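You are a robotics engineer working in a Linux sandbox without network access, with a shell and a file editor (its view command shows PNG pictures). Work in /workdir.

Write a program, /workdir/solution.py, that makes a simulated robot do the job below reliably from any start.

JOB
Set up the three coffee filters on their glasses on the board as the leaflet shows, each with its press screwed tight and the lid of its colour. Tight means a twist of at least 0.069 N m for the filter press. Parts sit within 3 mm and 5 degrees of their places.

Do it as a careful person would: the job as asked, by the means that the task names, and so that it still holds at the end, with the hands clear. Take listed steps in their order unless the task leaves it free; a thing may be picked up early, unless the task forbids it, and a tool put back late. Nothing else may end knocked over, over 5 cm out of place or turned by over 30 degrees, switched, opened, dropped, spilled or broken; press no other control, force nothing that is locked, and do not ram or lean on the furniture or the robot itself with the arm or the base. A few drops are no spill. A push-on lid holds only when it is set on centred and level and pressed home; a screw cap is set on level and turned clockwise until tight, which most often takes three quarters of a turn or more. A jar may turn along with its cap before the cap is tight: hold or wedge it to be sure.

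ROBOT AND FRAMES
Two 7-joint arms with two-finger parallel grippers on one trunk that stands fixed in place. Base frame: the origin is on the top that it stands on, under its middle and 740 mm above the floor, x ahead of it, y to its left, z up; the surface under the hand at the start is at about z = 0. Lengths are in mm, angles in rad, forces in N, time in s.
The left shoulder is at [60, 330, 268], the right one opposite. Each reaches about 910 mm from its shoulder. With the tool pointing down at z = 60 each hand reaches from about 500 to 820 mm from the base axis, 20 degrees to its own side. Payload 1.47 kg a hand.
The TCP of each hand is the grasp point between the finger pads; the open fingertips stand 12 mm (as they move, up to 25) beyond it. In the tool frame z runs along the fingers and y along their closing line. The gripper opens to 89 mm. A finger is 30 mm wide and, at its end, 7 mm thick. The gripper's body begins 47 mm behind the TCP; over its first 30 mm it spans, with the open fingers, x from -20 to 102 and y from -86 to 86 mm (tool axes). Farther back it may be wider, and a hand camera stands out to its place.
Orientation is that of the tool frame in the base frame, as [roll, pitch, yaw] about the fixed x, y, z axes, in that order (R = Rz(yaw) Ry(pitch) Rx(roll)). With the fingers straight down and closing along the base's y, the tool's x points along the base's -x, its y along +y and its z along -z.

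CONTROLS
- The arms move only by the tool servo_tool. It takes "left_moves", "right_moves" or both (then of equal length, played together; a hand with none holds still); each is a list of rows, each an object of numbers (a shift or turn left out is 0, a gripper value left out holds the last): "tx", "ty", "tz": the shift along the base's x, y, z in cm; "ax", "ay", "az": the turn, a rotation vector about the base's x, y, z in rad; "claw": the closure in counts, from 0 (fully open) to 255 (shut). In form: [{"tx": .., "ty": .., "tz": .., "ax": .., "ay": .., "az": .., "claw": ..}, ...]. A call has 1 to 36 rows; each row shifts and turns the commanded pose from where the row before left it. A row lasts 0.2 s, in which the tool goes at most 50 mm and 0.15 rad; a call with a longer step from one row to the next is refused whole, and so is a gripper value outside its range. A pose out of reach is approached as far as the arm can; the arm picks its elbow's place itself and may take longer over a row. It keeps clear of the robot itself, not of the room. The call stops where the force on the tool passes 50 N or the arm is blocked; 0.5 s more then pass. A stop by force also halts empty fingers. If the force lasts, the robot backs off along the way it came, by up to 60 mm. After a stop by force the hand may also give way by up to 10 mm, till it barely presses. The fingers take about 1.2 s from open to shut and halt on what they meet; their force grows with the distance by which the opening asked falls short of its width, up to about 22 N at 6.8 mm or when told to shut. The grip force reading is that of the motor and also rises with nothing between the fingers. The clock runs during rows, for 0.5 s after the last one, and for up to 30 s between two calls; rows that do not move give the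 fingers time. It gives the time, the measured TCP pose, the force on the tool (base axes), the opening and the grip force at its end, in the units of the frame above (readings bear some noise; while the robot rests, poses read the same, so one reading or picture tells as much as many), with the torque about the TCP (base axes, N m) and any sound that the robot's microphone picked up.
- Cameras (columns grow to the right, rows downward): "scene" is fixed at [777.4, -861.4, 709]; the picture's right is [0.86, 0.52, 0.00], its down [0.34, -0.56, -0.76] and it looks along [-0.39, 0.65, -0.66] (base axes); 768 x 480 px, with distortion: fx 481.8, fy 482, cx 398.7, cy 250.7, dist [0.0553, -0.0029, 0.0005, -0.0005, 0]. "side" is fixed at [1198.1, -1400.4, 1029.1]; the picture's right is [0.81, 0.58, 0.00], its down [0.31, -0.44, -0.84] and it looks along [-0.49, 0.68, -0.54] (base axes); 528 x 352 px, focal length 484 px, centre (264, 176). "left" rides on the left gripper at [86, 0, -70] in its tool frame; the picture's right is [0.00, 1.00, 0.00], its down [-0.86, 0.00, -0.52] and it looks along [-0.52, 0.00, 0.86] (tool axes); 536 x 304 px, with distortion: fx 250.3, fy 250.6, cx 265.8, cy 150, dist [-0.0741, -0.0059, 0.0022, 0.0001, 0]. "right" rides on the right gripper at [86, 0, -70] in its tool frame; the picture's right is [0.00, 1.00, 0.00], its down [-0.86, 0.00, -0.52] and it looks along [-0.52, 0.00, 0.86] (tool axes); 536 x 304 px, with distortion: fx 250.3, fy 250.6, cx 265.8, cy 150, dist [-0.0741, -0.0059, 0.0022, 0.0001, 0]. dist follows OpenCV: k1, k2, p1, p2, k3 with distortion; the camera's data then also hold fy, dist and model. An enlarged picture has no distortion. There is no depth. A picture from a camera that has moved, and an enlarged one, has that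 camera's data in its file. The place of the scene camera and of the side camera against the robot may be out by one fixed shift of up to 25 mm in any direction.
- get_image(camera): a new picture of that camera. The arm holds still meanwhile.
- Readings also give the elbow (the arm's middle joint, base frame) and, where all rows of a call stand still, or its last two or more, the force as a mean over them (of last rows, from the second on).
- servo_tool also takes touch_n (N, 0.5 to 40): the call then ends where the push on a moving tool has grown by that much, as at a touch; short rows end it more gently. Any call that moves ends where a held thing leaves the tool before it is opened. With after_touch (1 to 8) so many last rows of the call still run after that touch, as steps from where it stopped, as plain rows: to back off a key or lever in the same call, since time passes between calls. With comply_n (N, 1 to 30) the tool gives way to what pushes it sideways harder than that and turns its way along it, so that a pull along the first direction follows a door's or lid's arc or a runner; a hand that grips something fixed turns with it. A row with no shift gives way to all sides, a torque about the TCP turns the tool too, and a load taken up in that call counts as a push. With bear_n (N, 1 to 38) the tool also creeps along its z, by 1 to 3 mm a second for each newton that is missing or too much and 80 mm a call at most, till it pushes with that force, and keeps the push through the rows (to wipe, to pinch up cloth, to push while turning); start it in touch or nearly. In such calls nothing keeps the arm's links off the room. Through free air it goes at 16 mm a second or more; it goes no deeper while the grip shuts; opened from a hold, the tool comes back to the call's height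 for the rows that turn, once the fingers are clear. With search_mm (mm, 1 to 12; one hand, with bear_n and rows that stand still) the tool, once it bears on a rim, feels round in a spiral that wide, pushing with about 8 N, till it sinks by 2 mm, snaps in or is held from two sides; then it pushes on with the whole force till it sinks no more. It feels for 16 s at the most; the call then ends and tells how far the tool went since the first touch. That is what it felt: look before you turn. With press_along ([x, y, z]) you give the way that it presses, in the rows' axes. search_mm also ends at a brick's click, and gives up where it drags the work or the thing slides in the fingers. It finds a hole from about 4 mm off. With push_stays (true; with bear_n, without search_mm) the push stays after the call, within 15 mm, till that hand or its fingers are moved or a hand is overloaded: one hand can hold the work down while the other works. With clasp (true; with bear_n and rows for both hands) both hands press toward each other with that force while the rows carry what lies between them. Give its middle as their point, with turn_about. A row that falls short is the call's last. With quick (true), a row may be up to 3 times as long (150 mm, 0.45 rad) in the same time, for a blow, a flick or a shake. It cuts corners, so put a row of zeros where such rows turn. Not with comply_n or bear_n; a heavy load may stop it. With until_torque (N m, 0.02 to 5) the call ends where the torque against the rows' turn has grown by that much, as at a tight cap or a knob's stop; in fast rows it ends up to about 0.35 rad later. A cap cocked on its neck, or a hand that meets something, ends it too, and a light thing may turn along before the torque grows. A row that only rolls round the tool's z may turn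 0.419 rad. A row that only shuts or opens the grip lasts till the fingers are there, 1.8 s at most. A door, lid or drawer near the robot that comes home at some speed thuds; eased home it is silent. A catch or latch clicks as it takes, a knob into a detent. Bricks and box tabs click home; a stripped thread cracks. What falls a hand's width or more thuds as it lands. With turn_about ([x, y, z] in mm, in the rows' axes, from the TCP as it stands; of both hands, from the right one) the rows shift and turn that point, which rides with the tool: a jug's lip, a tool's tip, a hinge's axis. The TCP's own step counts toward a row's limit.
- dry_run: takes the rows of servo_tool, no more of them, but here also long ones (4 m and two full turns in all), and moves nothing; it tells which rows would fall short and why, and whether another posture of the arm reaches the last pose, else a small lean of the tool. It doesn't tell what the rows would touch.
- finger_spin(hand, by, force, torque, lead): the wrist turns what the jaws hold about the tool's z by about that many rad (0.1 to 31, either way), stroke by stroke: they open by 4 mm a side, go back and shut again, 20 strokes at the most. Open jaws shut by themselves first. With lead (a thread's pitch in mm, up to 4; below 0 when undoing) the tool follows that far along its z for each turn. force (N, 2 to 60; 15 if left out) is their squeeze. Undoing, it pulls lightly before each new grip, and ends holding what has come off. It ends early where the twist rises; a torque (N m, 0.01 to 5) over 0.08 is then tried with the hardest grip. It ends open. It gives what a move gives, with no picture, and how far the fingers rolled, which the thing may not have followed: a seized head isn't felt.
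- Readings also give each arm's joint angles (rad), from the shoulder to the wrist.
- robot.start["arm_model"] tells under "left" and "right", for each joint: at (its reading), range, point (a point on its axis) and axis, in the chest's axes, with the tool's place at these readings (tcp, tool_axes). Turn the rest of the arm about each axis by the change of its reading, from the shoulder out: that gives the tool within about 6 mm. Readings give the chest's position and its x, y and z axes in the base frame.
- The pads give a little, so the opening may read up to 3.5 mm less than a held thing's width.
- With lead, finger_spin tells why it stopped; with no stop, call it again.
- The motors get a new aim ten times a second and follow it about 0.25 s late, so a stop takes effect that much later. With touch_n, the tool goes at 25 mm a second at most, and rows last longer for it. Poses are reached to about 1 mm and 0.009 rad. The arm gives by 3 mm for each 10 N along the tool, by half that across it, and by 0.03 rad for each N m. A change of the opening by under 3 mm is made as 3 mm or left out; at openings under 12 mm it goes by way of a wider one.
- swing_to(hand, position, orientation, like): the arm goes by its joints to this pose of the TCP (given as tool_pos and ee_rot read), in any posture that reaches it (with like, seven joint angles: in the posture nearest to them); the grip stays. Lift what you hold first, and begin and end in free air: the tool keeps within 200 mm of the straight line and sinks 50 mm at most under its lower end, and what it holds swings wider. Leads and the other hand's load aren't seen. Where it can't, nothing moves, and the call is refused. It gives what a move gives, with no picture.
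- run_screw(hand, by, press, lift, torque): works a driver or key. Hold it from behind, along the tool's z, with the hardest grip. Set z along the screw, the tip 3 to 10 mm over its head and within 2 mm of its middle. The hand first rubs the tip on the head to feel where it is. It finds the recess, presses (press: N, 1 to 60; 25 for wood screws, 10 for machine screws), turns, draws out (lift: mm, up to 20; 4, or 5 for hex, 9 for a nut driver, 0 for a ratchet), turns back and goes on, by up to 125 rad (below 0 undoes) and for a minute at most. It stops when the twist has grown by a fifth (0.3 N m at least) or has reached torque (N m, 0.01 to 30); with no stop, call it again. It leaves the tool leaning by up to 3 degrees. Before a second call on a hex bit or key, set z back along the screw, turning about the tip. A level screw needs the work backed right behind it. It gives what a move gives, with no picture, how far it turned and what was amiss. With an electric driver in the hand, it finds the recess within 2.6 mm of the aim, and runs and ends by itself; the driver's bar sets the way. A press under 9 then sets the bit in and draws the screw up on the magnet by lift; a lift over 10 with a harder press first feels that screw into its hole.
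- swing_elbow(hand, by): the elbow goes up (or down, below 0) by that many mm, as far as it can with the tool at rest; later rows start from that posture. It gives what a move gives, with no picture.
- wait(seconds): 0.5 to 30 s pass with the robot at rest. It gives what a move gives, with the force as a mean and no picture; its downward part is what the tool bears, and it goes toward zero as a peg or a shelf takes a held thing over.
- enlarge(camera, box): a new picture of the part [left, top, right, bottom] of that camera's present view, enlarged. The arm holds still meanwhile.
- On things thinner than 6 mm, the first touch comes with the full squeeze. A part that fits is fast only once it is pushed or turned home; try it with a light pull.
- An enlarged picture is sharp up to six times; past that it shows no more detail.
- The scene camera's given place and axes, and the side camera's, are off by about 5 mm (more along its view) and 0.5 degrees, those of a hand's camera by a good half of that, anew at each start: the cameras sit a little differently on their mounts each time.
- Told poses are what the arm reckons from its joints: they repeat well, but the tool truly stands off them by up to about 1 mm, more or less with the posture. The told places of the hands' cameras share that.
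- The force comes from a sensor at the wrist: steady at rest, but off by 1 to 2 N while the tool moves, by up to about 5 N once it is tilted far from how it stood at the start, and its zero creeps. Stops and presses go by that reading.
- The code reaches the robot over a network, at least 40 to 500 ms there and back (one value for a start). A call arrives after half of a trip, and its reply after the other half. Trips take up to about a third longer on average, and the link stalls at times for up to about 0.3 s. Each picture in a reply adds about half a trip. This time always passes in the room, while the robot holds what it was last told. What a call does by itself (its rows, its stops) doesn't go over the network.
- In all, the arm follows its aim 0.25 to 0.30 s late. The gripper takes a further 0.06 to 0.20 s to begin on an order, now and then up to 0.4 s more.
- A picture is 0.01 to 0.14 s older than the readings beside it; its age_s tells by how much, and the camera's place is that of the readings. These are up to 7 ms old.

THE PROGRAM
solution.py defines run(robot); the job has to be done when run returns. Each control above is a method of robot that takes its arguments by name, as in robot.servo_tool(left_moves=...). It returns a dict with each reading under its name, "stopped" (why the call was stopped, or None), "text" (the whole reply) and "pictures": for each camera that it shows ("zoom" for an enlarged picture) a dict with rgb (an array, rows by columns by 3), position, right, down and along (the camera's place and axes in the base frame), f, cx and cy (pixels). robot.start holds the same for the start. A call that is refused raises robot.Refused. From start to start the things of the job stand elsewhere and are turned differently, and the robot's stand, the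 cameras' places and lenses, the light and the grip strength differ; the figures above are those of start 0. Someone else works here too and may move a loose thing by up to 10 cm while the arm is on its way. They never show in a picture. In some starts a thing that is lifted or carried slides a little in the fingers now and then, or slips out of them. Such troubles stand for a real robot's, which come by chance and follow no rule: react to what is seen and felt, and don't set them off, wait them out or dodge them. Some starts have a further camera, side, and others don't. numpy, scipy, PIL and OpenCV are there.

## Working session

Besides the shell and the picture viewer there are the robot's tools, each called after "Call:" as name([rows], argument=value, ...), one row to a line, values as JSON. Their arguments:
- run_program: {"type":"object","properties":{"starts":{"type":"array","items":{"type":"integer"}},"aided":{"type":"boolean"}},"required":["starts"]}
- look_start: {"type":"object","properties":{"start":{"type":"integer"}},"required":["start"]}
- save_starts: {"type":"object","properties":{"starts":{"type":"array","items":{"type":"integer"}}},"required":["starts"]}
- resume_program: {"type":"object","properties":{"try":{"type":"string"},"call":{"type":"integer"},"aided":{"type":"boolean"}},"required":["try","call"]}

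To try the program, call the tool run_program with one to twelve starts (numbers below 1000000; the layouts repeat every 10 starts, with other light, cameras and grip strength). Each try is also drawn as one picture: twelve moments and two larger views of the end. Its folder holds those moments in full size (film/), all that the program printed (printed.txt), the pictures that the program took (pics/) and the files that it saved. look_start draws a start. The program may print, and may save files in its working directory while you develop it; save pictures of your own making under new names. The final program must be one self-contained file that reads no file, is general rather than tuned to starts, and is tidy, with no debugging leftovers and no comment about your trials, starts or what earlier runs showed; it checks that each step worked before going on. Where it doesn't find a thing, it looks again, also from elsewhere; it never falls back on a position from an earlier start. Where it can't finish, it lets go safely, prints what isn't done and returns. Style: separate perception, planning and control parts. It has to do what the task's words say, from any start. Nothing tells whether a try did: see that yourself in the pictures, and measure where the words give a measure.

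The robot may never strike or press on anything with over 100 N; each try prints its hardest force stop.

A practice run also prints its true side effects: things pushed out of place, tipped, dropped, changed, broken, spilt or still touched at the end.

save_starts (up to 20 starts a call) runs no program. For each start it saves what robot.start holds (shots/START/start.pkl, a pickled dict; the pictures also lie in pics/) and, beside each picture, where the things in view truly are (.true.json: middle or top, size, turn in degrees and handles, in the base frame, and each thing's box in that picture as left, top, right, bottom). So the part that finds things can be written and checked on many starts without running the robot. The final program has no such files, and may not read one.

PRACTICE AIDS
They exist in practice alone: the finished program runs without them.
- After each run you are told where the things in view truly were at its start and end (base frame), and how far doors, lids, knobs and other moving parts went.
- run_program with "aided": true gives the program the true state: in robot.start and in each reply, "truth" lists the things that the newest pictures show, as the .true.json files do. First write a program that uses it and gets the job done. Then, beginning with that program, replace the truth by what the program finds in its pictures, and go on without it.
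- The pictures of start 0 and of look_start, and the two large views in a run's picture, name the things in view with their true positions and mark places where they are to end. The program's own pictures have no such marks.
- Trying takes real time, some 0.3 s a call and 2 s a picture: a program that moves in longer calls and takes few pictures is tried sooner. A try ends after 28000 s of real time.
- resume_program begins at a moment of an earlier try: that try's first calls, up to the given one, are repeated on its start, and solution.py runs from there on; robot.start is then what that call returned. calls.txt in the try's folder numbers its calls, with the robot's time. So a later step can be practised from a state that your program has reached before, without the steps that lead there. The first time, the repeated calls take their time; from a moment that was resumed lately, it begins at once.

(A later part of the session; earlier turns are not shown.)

Call:
run_program(starts=[1000,1001,1002,1003,1004,1005,1006,1007,1008,1009], aided=false)

```text
start 1000: the program ran to its end; ended at 678 s after 496 calls; force stops 0; side effects: none; picture: runs/053_start1000/film.png
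truly, at the start (base frame, mm): serving board middle [343.0, -243.0, 14.0], turned -39.0 degrees; small glass middle [334.0, -62.0, 38.0], turned -46.0 degrees; red filter cup middle [615.0, -369.0, 27.0], turned -44.0 degrees; red filter lid middle [98.0, -123.0, 21.0], turned -18.0 degrees; small glass middle [193.0, 40.0, 38.0], turned -50.0 degrees; gold filter cup middle [725.0, -390.0, 27.0], turned -50.0 degrees; gold filter lid middle [194.0, -82.0, 21.0], turned -32.0 degrees; small glass middle [270.0, 103.0, 38.0], turned -34.0 degrees; blue filter cup middle [550.0, -269.0, 27.0], turned -38.0 degrees; blue filter lid middle [83.0, 114.0, 21.0], turned -40.0 degrees; filter press middle [441.0, -436.0, 23.0], turned -26.0 degrees; filter press middle [545.0, -510.0, 23.0], turned -36.0 degrees; filter press middle [628.0, -529.0, 23.0], turned -13.0 degrees; leaflet middle [588.0, -34.0, 133.0], turned -34.0 degrees
truly, at the end (base frame, mm): serving board middle [343.0, -243.0, 14.0], turned -39.0 degrees; small glass middle [417.0, -302.0, 58.0], turned -24.0 degrees; red filter cup middle [269.0, -183.0, 116.0], turned -19.0 degrees; red filter lid middle [269.0, -183.0, 158.0], turned -18.0 degrees; small glass middle [343.0, -243.0, 58.0], turned -27.0 degrees; gold filter cup middle [344.0, -243.0, 116.0], turned -26.0 degrees; gold filter lid middle [343.0, -243.0, 158.0], turned -8.0 degrees; small glass middle [269.0, -184.0, 58.0], turned -85.0 degrees; blue filter cup middle [417.0, -302.0, 116.0], turned -39.0 degrees; blue filter lid middle [416.0, -302.0, 158.0], turned 117.0 degrees; filter press middle [344.0, -243.0, 134.0], turned -9.0 degrees; filter press middle [417.0, -302.0, 134.0], turned 24.0 degrees
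The three filters are set up.

start 1001: the program ran to its end; ended at 882 s after 574 calls; force stops 0; side effects: none; picture: runs/053_start1001/film.png
truly, at the start (base frame, mm): serving board middle [401.0, 47.0, 14.0], turned 173.0 degrees; small glass middle [556.0, -150.0, 38.0], turned -170.0 degrees; red filter cup middle [96.0, -85.0, 27.0], turned 176.0 degrees; red filter lid middle [626.0, -58.0, 21.0], turned 178.0 degrees; small glass middle [684.0, -164.0, 38.0], turned 147.0 degrees; gold filter cup middle [-24.0, -125.0, 27.0], turned 155.0 degrees; gold filter lid middle [647.0, 70.0, 21.0], turned 178.0 degrees; small glass middle [809.0, -166.0, 38.0], turned -179.0 degrees; blue filter cup middle [261.0, -132.0, 27.0], turned 148.0 degrees; blue filter lid middle [769.0, 29.0, 21.0], turned -171.0 degrees; filter press middle [173.0, 74.0, 23.0], turned 157.0 degrees; filter press middle [113.0, -1.0, 23.0], turned -142.0 degrees; filter press middle [89.0, 69.0, 23.0], turned 174.0 degrees; leaflet middle [515.0, -332.0, 133.0], turned -178.0 degrees
truly, at the end (base frame, mm): serving board middle [401.0, 47.0, 14.0], turned 173.0 degrees; small glass middle [308.0, 58.0, 58.0], turned -89.0 degrees; red filter cup middle [496.0, 34.0, 116.0], turned 173.0 degrees; red filter lid middle [496.0, 33.0, 158.0], turned -170.0 degrees; small glass middle [403.0, 47.0, 58.0], turned -132.0 degrees; gold filter cup middle [402.0, 47.0, 116.0], turned 91.0 degrees; gold filter lid middle [401.0, 46.0, 158.0], turned 166.0 degrees; small glass middle [495.0, 35.0, 58.0], turned 129.0 degrees; blue filter cup middle [308.0, 58.0, 116.0], turned 161.0 degrees; blue filter lid middle [307.0, 58.0, 158.0], turned 45.0 degrees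; filter press middle [402.0, 47.0, 134.0], turned 138.0 degrees; filter press middle [496.0, 34.0, 134.0], turned 121.0 degrees; filter press middle [308.0, 58.0, 134.0], turned 153.0 degrees; leaflet middle [515.0, -332.0, 133.0], turned -178.0 degrees
Setback: things on the table have moved
The three filters are set up.

start 1002: the program ran to its end; ended at 1188 s after 785 calls; force stops 0; side effects: none; picture: runs/053_start1002/film.png
truly, at the start (base frame, mm): serving board middle [383.0, -20.0, 14.0], turned -180.0 degrees; small glass middle [604.0, -128.0, 38.0], turned 174.0 degrees; red filter cup middle [140.0, -189.0, 27.0], turned -151.0 degrees; red filter lid middle [661.0, 105.0, 21.0], turned -162.0 degrees; small glass middle [709.0, -105.0, 38.0], turned 174.0 degrees; gold filter cup middle [5.0, -155.0, 27.0], turned -147.0 degrees; gold filter lid middle [667.0, -1.0, 21.0], turned 152.0 degrees; small glass middle [798.0, -125.0, 38.0], turned -143.0 degrees; blue filter cup middle [129.0, -86.0, 27.0], turned 157.0 degrees; blue filter lid middle [815.0, 63.0, 21.0], turned 173.0 degrees; filter press middle [178.0, 2.0, 23.0], turned -151.0 degrees; filter press middle [146.0, 122.0, 23.0], turned 174.0 degrees; filter press middle [17.0, 117.0, 23.0], turned -166.0 degrees; leaflet middle [507.0, -324.0, 133.0], turned -165.0 degrees
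truly, at the end (base frame, mm): serving board middle [383.0, -20.0, 14.0], turned -180.0 degrees; small glass middle [383.0, -21.0, 58.0], turned 122.0 degrees; red filter cup middle [479.0, -22.0, 116.0], turned -84.0 degrees; red filter lid middle [479.0, -21.0, 158.0], turned 174.0 degrees; small glass middle [479.0, -21.0, 58.0], turned -93.0 degrees; gold filter cup middle [383.0, -22.0, 116.0], turned -139.0 degrees; gold filter lid middle [383.0, -22.0, 158.0], turned 147.0 degrees; small glass middle [288.0, -22.0, 58.0], turned -121.0 degrees; blue filter cup middle [289.0, -21.0, 116.0], turned 168.0 degrees; blue filter lid middle [288.0, -22.0, 158.0], turned 41.0 degrees; filter press middle [479.0, -22.0, 134.0], turned -91.0 degrees; filter press middle [383.0, -22.0, 134.0], turned 123.0 degrees; filter press middle [289.0, -21.0, 134.0], turned -180.0 degrees; leaflet middle [507.0, -324.0, 133.0], turned -165.0 degrees
Setback: the right arm was stopped: stopped (right hand): the held thing left the tool; the commanded pose is now the measured one
Setback: the right hand did not arrive: out of reach
Setback: the right arm was stopped: stopped (right hand): the held thing left the tool; the commanded pose is now the measured one
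The three filters are set up.

start 1003: the program ran to its end; ended at 767 s after 565 calls; force stops 0; side effects: none; picture: runs/053_start1003/film.png
truly, at the start (base frame, mm): serving board middle [454.0, 25.0, 14.0], turned 174.0 degrees; small glass middle [606.0, -102.0, 38.0], turned 174.0 degrees; red filter cup middle [219.0, -132.0, 27.0], turned -170.0 degrees; red filter lid middle [763.0, 179.0, 21.0], turned 153.0 degrees; small glass middle [712.0, -56.0, 38.0], turned -165.0 degrees; gold filter cup middle [97.0, -76.0, 27.0], turned -175.0 degrees; gold filter lid middle [703.0, 47.0, 21.0], turned 157.0 degrees; small glass middle [857.0, -19.0, 38.0], turned -166.0 degrees; blue filter cup middle [346.0, -146.0, 27.0], turned -180.0 degrees; blue filter lid middle [833.0, 76.0, 21.0], turned -170.0 degrees; filter press middle [237.0, -26.0, 23.0], turned 168.0 degrees; filter press middle [245.0, 68.0, 23.0], turned -163.0 degrees; filter press middle [25.0, 133.0, 23.0], turned 173.0 degrees; leaflet middle [500.0, -335.0, 133.0], turned -180.0 degrees
truly, at the end (base frame, mm): serving board middle [454.0, 25.0, 14.0], turned 174.0 degrees; small glass middle [360.0, 36.0, 58.0], turned -93.0 degrees; red filter cup middle [548.0, 17.0, 116.0], turned 136.0 degrees; red filter lid middle [548.0, 18.0, 158.0], turned 70.0 degrees; small glass middle [454.0, 27.0, 58.0], turned -119.0 degrees; gold filter cup middle [454.0, 26.0, 116.0], turned 137.0 degrees; gold filter lid middle [454.0, 26.0, 158.0], turned -107.0 degrees; small glass middle [548.0, 17.0, 58.0], turned 120.0 degrees; blue filter cup middle [361.0, 36.0, 116.0], turned 119.0 degrees; blue filter lid middle [361.0, 36.0, 158.0], turned 57.0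 degrees; filter press middle [548.0, 17.0, 134.0], turned -124.0 degrees; filter press middle [454.0, 26.0, 134.0], turned -146.0 degrees; filter press middle [361.0, 36.0, 134.0], turned -90.0 degrees; leaflet middle [500.0, -335.0, 133.0], turned -180.0 degrees
Setback: things on the table have moved
The three filters are set up.

start 1004: the program ran to its end; ended at 1139 s after 703 calls; force stops 0; side effects: none; picture: runs/053_start1004/film.png
truly, at the start (base frame, mm): serving board middle [382.0, 43.0, 14.0], turned -175.0 degrees; small glass middle [607.0, -169.0, 38.0], turned 163.0 degrees; red filter cup middle [137.0, -159.0, 27.0], turned -177.0 degrees; red filter lid middle [735.0, 99.0, 21.0], turned 164.0 degrees; small glass middle [698.0, -180.0, 38.0], turned -168.0 degrees; gold filter cup middle [26.0, -129.0, 27.0], turned 162.0 degrees; gold filter lid middle [625.0, -11.0, 21.0], turned -164.0 degrees; small glass middle [726.0, -85.0, 38.0], turned -167.0 degrees; blue filter cup middle [285.0, -92.0, 27.0], turned -171.0 degrees; blue filter lid middle [751.0, -2.0, 21.0], turned -155.0 degrees; filter press middle [165.0, 1.0, 23.0], turned -161.0 degrees; filter press middle [83.0, -27.0, 23.0], turned 170.0 degrees; filter press middle [70.0, 126.0, 23.0], turned -163.0 degrees; leaflet middle [387.0, -338.0, 133.0], turned -174.0 degrees
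truly, at the end (base frame, mm): serving board middle [382.0, 43.0, 14.0], turned -175.0 degrees; small glass middle [288.0, 36.0, 58.0], turned 139.0 degrees; red filter cup middle [478.0, 52.0, 116.0], turned 22.0 degrees; red filter lid middle [735.0, 99.0, 21.0], turned 164.0 degrees; small glass middle [382.0, 44.0, 58.0], turned -122.0 degrees; gold filter cup middle [383.0, 44.0, 116.0], turned 115.0 degrees; gold filter lid middle [625.0, -11.0, 21.0], turned -164.0 degrees; small glass middle [478.0, 52.0, 58.0], turned -97.0 degrees; blue filter cup middle [288.0, 35.0, 116.0], turned 141.0 degrees; blue filter lid middle [751.0, -2.0, 21.0], turned -155.0 degrees; filter press middle [478.0, 52.0, 134.0], turned -91.0 degrees; filter press middle [383.0, 44.0, 134.0], turned 122.0 degrees; filter press middle [103.0, -40.0, 15.0], turned 163.0 degrees; leaflet middle [387.0, -338.0, 133.0], turned -174.0 degrees
Setback: the left arm was stopped: stopped (left hand): the held thing left the tool; the commanded pose is now the measured one
Setback: the press is not where it was
Setback: the press cannot be reached
Setback: the press cannot be reached
Setback: the press cannot be reached
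Setback: the press cannot be reached
Setback: the press cannot be reached
Setback: the press cannot be reached
Setback: the press cannot be reached
Setback: the press cannot be reached
Setback: the press cannot be reached
Setback: the press cannot be reached
Setback: the press cannot be reached
Setback: the press cannot be reached
Setback: the press cannot be reached
Not done: the lid of the red filter; the lid of the gold filter; the press of the blue filter; the lid of the blue filter; tightening the press of the blue filter

start 1005: the program ran to its end; ended at 981 s after 554 calls; force stops 0; side effects: none; picture: runs/053_start1005/film.png
truly, at the start (base frame, mm): serving board middle [396.0, -35.0, 14.0], turned -155.0 degrees; small glass middle [612.0, -95.0, 38.0], turned -164.0 degrees; red filter cup middle [178.0, -162.0, 27.0], turned -172.0 degrees; red filter lid middle [741.0, 103.0, 21.0], turned -169.0 degrees; small glass middle [712.0, -62.0, 38.0], turned 163.0 degrees; gold filter cup middle [14.0, -208.0, 27.0], turned -178.0 degrees; gold filter lid middle [495.0, 140.0, 21.0], turned -158.0 degrees; small glass middle [812.0, -84.0, 38.0], turned -171.0 degrees; blue filter cup middle [181.0, -54.0, 27.0], turned 173.0 degrees; blue filter lid middle [828.0, 71.0, 21.0], turned 148.0 degrees; filter press middle [200.0, 62.0, 23.0], turned 173.0 degrees; filter press middle [97.0, -7.0, 23.0], turned 148.0 degrees; filter press middle [-3.0, -110.0, 23.0], turned -142.0 degrees; leaflet middle [439.0, -325.0, 133.0], turned -178.0 degrees
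truly, at the end (base frame, mm): serving board middle [396.0, -35.0, 14.0], turned -155.0 degrees; small glass middle [309.0, -75.0, 58.0], turned -82.0 degrees; red filter cup middle [483.0, 4.0, 116.0], turned -71.0 degrees; red filter lid middle [483.0, 5.0, 158.0], turned -122.0 degrees; small glass middle [396.0, -35.0, 58.0], turned 162.0 degrees; gold filter cup middle [396.0, -35.0, 116.0], turned 168.0 degrees; gold filter lid middle [396.0, -35.0, 158.0], turned 118.0 degrees; small glass middle [482.0, 5.0, 58.0], turned 125.0 degrees; blue filter cup middle [310.0, -75.0, 116.0], turned -159.0 degrees; blue filter lid middle [309.0, -76.0, 158.0], turned 16.0 degrees; filter press middle [483.0, 4.0, 134.0], turned 120.0 degrees; filter press middle [310.0, -75.0, 134.0], turned -173.0 degrees; filter press middle [396.0, -35.0, 134.0], turned -95.0 degrees; leaflet middle [439.0, -325.0, 133.0], turned -178.0 degrees
Setback: the blue cup is not where it was
The three filters are set up.

start 1006: the program ran to its end; ended at 840 s after 589 calls; force stops 0; side effects: none; picture: runs/053_start1006/film.png
truly, at the start (base frame, mm): serving board middle [292.0, 297.0, 14.0], turned -150.0 degrees; small glass middle [492.0, 388.0, 38.0], turned -141.0 degrees; red filter cup middle [112.0, 27.0, 27.0], turned -134.0 degrees; red filter lid middle [355.0, 525.0, 21.0], turned -145.0 degrees; small glass middle [617.0, 372.0, 38.0], turned -156.0 degrees; gold filter cup middle [121.0, -113.0, 27.0], turned -146.0 degrees; gold filter lid middle [436.0, 447.0, 21.0], turned -116.0 degrees; small glass middle [650.0, 497.0, 38.0], turned -163.0 degrees; blue filter cup middle [214.0, 59.0, 27.0], turned -154.0 degrees; blue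 filter lid middle [582.0, 590.0, 21.0], turned -150.0 degrees; filter press middle [136.0, 160.0, 23.0], turned -151.0 degrees; filter press middle [22.0, 160.0, 23.0], turned -143.0 degrees; filter press middle [79.0, -49.0, 23.0], turned -125.0 degrees; leaflet middle [436.0, 61.0, 133.0], turned -135.0 degrees
truly, at the end (base frame, mm): serving board middle [292.0, 297.0, 14.0], turned -150.0 degrees; small glass middle [210.0, 252.0, 58.0], turned -59.0 degrees; red filter cup middle [375.0, 345.0, 116.0], turned 131.0 degrees; red filter lid middle [374.0, 345.0, 158.0], turned 107.0 degrees; small glass middle [293.0, 298.0, 58.0], turned -100.0 degrees; gold filter cup middle [293.0, 297.0, 116.0], turned -1.0 degrees; gold filter lid middle [292.0, 297.0, 158.0], turned -120.0 degrees; small glass middle [375.0, 344.0, 58.0], turned -166.0 degrees; blue filter cup middle [211.0, 251.0, 116.0], turned 106.0 degrees; blue filter lid middle [211.0, 250.0, 158.0], turned -66.0 degrees; filter press middle [375.0, 345.0, 134.0], turned 163.0 degrees; filter press middle [293.0, 297.0, 134.0], turned 146.0 degrees; filter press middle [211.0, 251.0, 134.0], turned -172.0 degrees
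Setback: the left hand did not arrive: stopped in row 4 (left hand): the held thing left the tool; the commanded pose is now the measured one
The three filters are set up.

start 1007: the program ran to its end; ended at 749 s after 544 calls; force stops 0; side effects: none; picture: runs/053_start1007/film.png
truly, at the start (base frame, mm): serving board middle [359.0, 198.0, 14.0], turned -134.0 degrees; small glass middle [550.0, 303.0, 38.0], turned -157.0 degrees; red filter cup middle [219.0, -84.0, 27.0], turned -141.0 degrees; red filter lid middle [486.0, 472.0, 21.0], turned -155.0 degrees; small glass middle [613.0, 367.0, 38.0], turned -151.0 degrees; gold filter cup middle [102.0, -153.0, 27.0], turned -150.0 degrees; gold filter lid middle [320.0, 372.0, 21.0], turned -111.0 degrees; small glass middle [757.0, 384.0, 38.0], turned -163.0 degrees; blue filter cup middle [255.0, 0.0, 27.0], turned -135.0 degrees; blue filter lid middle [631.0, 487.0, 21.0], turned -154.0 degrees; filter press middle [154.0, 118.0, 23.0], turned -99.0 degrees; filter press middle [182.0, 41.0, 23.0], turned -114.0 degrees; filter press middle [136.0, -12.0, 23.0], turned -109.0 degrees; leaflet middle [576.0, 49.0, 133.0], turned -146.0 degrees
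truly, at the end (base frame, mm): serving board middle [359.0, 198.0, 14.0], turned -134.0 degrees; small glass middle [293.0, 129.0, 58.0], turned 165.0 degrees; red filter cup middle [424.0, 267.0, 116.0], turned 8.0 degrees; red filter lid middle [425.0, 267.0, 158.0], turned 98.0 degrees; small glass middle [359.0, 197.0, 58.0], turned -178.0 degrees; gold filter cup middle [359.0, 197.0, 116.0], turned 163.0 degrees; gold filter lid middle [359.0, 197.0, 158.0], turned -147.0 degrees; small glass middle [424.0, 266.0, 58.0], turned -177.0 degrees; blue filter cup middle [293.0, 129.0, 116.0], turned -97.0 degrees; blue filter lid middle [292.0, 129.0, 158.0], turned 158.0 degrees; filter press middle [293.0, 129.0, 134.0], turned -82.0 degrees; filter press middle [359.0, 197.0, 134.0], turned -156.0 degrees; filter press middle [424.0, 267.0, 134.0], turned -139.0 degrees
Setback: the gold cup is not where it was
The three filters are set up.

start 1008: the program ran to its end; ended at 868 s after 561 calls; force stops 0; side effects: none; picture: runs/053_start1008/film.png
truly, at the start (base frame, mm): serving board middle [381.0, 205.0, 14.0], turned -156.0 degrees; small glass middle [571.0, 308.0, 38.0], turned -130.0 degrees; red filter cup middle [191.0, -62.0, 27.0], turned -123.0 degrees; red filter lid middle [498.0, 514.0, 21.0], turned -109.0 degrees; small glass middle [621.0, 383.0, 38.0], turned -147.0 degrees; gold filter cup middle [144.0, -145.0, 27.0], turned -121.0 degrees; gold filter lid middle [507.0, 394.0, 21.0], turned -125.0 degrees; small glass middle [716.0, 449.0, 38.0], turned -124.0 degrees; blue filter cup middle [369.0, -54.0, 27.0], turned -163.0 degrees; blue filter lid middle [605.0, 511.0, 21.0], turned -134.0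 degrees; filter press middle [171.0, 115.0, 23.0], turned -157.0 degrees; filter press middle [120.0, 61.0, 23.0], turned -111.0 degrees; filter press middle [46.0, -98.0, 23.0], turned -140.0 degrees; leaflet middle [647.0, 63.0, 133.0], turned -132.0 degrees
truly, at the end (base frame, mm): serving board middle [381.0, 205.0, 14.0], turned -156.0 degrees; small glass middle [295.0, 167.0, 58.0], turned 172.0 degrees; red filter cup middle [468.0, 244.0, 116.0], turned 36.0 degrees; red filter lid middle [468.0, 245.0, 158.0], turned -90.0 degrees; small glass middle [382.0, 206.0, 58.0], turned 163.0 degrees; gold filter cup middle [382.0, 206.0, 116.0], turned -6.0 degrees; gold filter lid middle [381.0, 206.0, 158.0], turned 139.0 degrees; small glass middle [468.0, 243.0, 58.0], turned -162.0 degrees; blue filter cup middle [294.0, 168.0, 116.0], turned -172.0 degrees; blue filter lid middle [294.0, 168.0, 158.0], turned 154.0 degrees; filter press middle [382.0, 206.0, 134.0], turned -173.0 degrees; filter press middle [468.0, 244.0, 134.0], turned -129.0 degrees; filter press middle [294.0, 168.0, 134.0], turned -123.0 degrees
Setback: the left arm was stopped: stopped (left hand): the held thing left the tool; the commanded pose is now the measured one
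The three filters are set up.

start 1009: the program ran to its end; ended at 851 s after 518 calls; force stops 0; side effects: none; picture: runs/053_start1009/film.png
truly, at the start (base frame, mm): serving board middle [332.0, -185.0, 14.0], turned -82.0 degrees; small glass middle [459.0, -69.0, 38.0], turned -110.0 degrees; red filter cup middle [433.0, -512.0, 27.0], turned -91.0 degrees; red filter lid middle [172.0, 123.0, 21.0], turned -74.0 degrees; small glass middle [468.0, 104.0, 38.0], turned -85.0 degrees; gold filter cup middle [457.0, -595.0, 27.0], turned -93.0 degrees; gold filter lid middle [195.0, -75.0, 21.0], turned -118.0 degrees; small glass middle [490.0, 196.0, 38.0], turned -58.0 degrees; blue filter cup middle [457.0, -426.0, 27.0], turned -68.0 degrees; blue filter lid middle [314.0, 229.0, 21.0], turned -57.0 degrees; filter press middle [340.0, -439.0, 23.0], turned -75.0 degrees; filter press middle [169.0, -502.0, 23.0], turned -112.0 degrees; filter press middle [301.0, -530.0, 23.0], turned -75.0 degrees; leaflet middle [636.0, -188.0, 133.0], turned -87.0 degrees
truly, at the end (base frame, mm): serving board middle [332.0, -185.0, 14.0], turned -82.0 degrees; small glass middle [321.0, -91.0, 58.0], turned -112.0 degrees; red filter cup middle [321.0, -91.0, 116.0], turned -102.0 degrees; red filter lid middle [321.0, -91.0, 158.0], turned -38.0 degrees; small glass middle [334.0, -184.0, 58.0], turned -63.0 degrees; gold filter cup middle [333.0, -184.0, 116.0], turned -102.0 degrees; gold filter lid middle [333.0, -184.0, 158.0], turned -141.0 degrees; small glass middle [347.0, -278.0, 58.0], turned -96.0 degrees; blue filter cup middle [347.0, -278.0, 116.0], turned 3.0 degrees; blue filter lid middle [348.0, -279.0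, 158.0], turned -105.0 degrees; filter press middle [333.0, -184.0, 134.0], turned -94.0 degrees; filter press middle [347.0, -278.0, 134.0], turned -121.0 degrees; filter press middle [321.0, -91.0, 134.0], turned 1.0 degrees
Setback: the gold lid is not where it was
The three filters are set up.
```

View /workdir/runs/053_start1004/film.png

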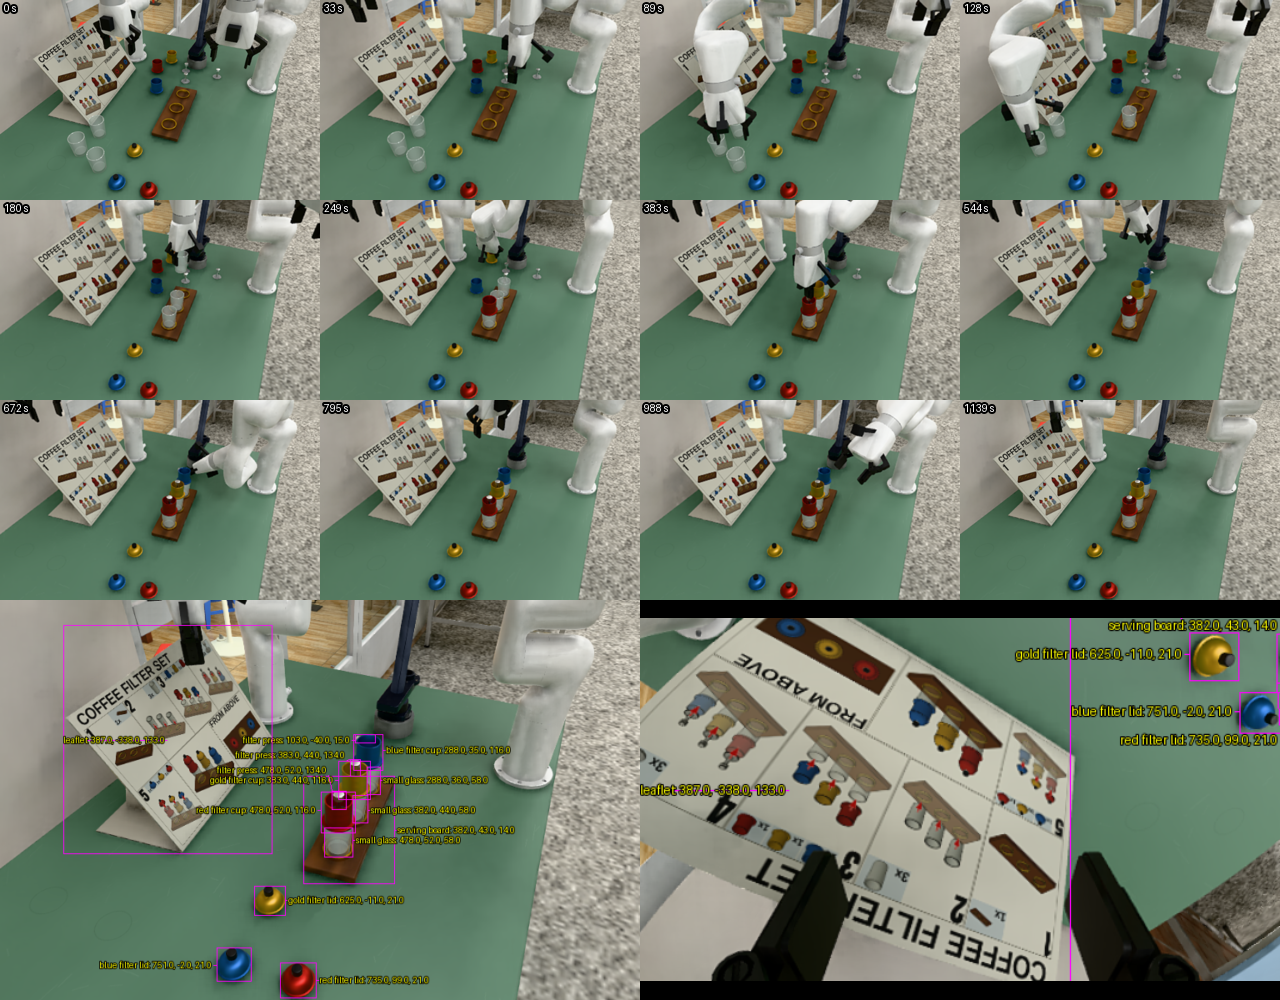

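```bash
cd /workdir && ls runs/053_start1004 runs/053_start1004/pics | head -150 | tr '\n' ' '; echo; grep -n "left the tool" runs/053_start1004/calls.txt | cut -c1-300; wc -l runs/053_start1004/calls.txt; cp solution.py dev/solution_053.py
```

```text
runs/053_start1004: calls.txt film film.png pics printed.txt solution.py  runs/053_start1004/pics: 000_left.json 000_left.png 000_right.json 000_right.png 000_scene.json 000_scene.png 000_side.json 000_side.png 003_scene.json 003_scene.png 006_right.json 006_right.png 007_scene.json 007_scene.png 010_right.json 010_right.png 016_left.json 016_left.png 020_left.json 020_left.png 025_left.json 025_left.png 029_left.json 029_left.png 032_left.json 032_left.png 038_right.json 038_right.png 042_right.json 042_right.png 046_right.json 046_right.png 050_right.json 050_right.png 053_right.json 053_right.png 058_right.json 058_right.png 063_right.json 063_right.png 071_right.json 071_right.png 073_zoom.json 073_zoom.png 077_zoom.json 077_zoom.png 079_zoom.json 079_zoom.png 085_zoom.json 085_zoom.png 086_zoom.json 086_zoom.png 094_zoom.json 094_zoom.png 101_right.json 101_right.png 104_zoom.json 104_zoom.png 107_zoom.json 107_zoom.png 109_zoom.json 109_zoom.png 116_zoom.json 116_zoom.png 117_zoom.json 117_zoom.png 125_zoom.json 125_zoom.png 132_right.json 132_right.png 134_zoom.json 134_zoom.png 137_zoom.json 137_zoom.png 140_zoom.json 140_zoom.png 146_zoom.json 146_zoom.png 147_zoom.json 147_zoom.png 155_zoom.json 155_zoom.png 161_right.json 161_right.png 164_zoom.json 164_zoom.png 167_zoom.json 167_zoom.png 170_zoom.json 170_zoom.png 176_zoom.json 176_zoom.png 177_zoom.json 177_zoom.png 184_zoom.json 184_zoom.png 191_left.json 191_left.png 193_zoom.json 193_zoom.png 196_zoom.json 196_zoom.png 199_zoom.json 199_zoom.png 204_zoom.json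 204_zoom.png 205_zoom.json 205_zoom.png 212_zoom.json 212_zoom.png 213_zoom.json 213_zoom.png 219_zoom.json 219_zoom.png 227_left.json 227_left.png 229_zoom.json 229_zoom.png 232_zoom.json 232_zoom.png 235_zoom.json 235_zoom.png 241_zoom.json 241_zoom.png 242_zoom.json 242_zoom.png 249_zoom.json 249_zoom.png 256_left.json 256_left.png 258_zoom.json 258_zoom.png 261_zoom.json 261_zoom.png 264_zoom.json 264_zoom.png 270_zoom.json 270_zoom.png 271_zoom.json 271_zoom.png 283_zoom.json 
703 runs/053_start1004/calls.txt
```

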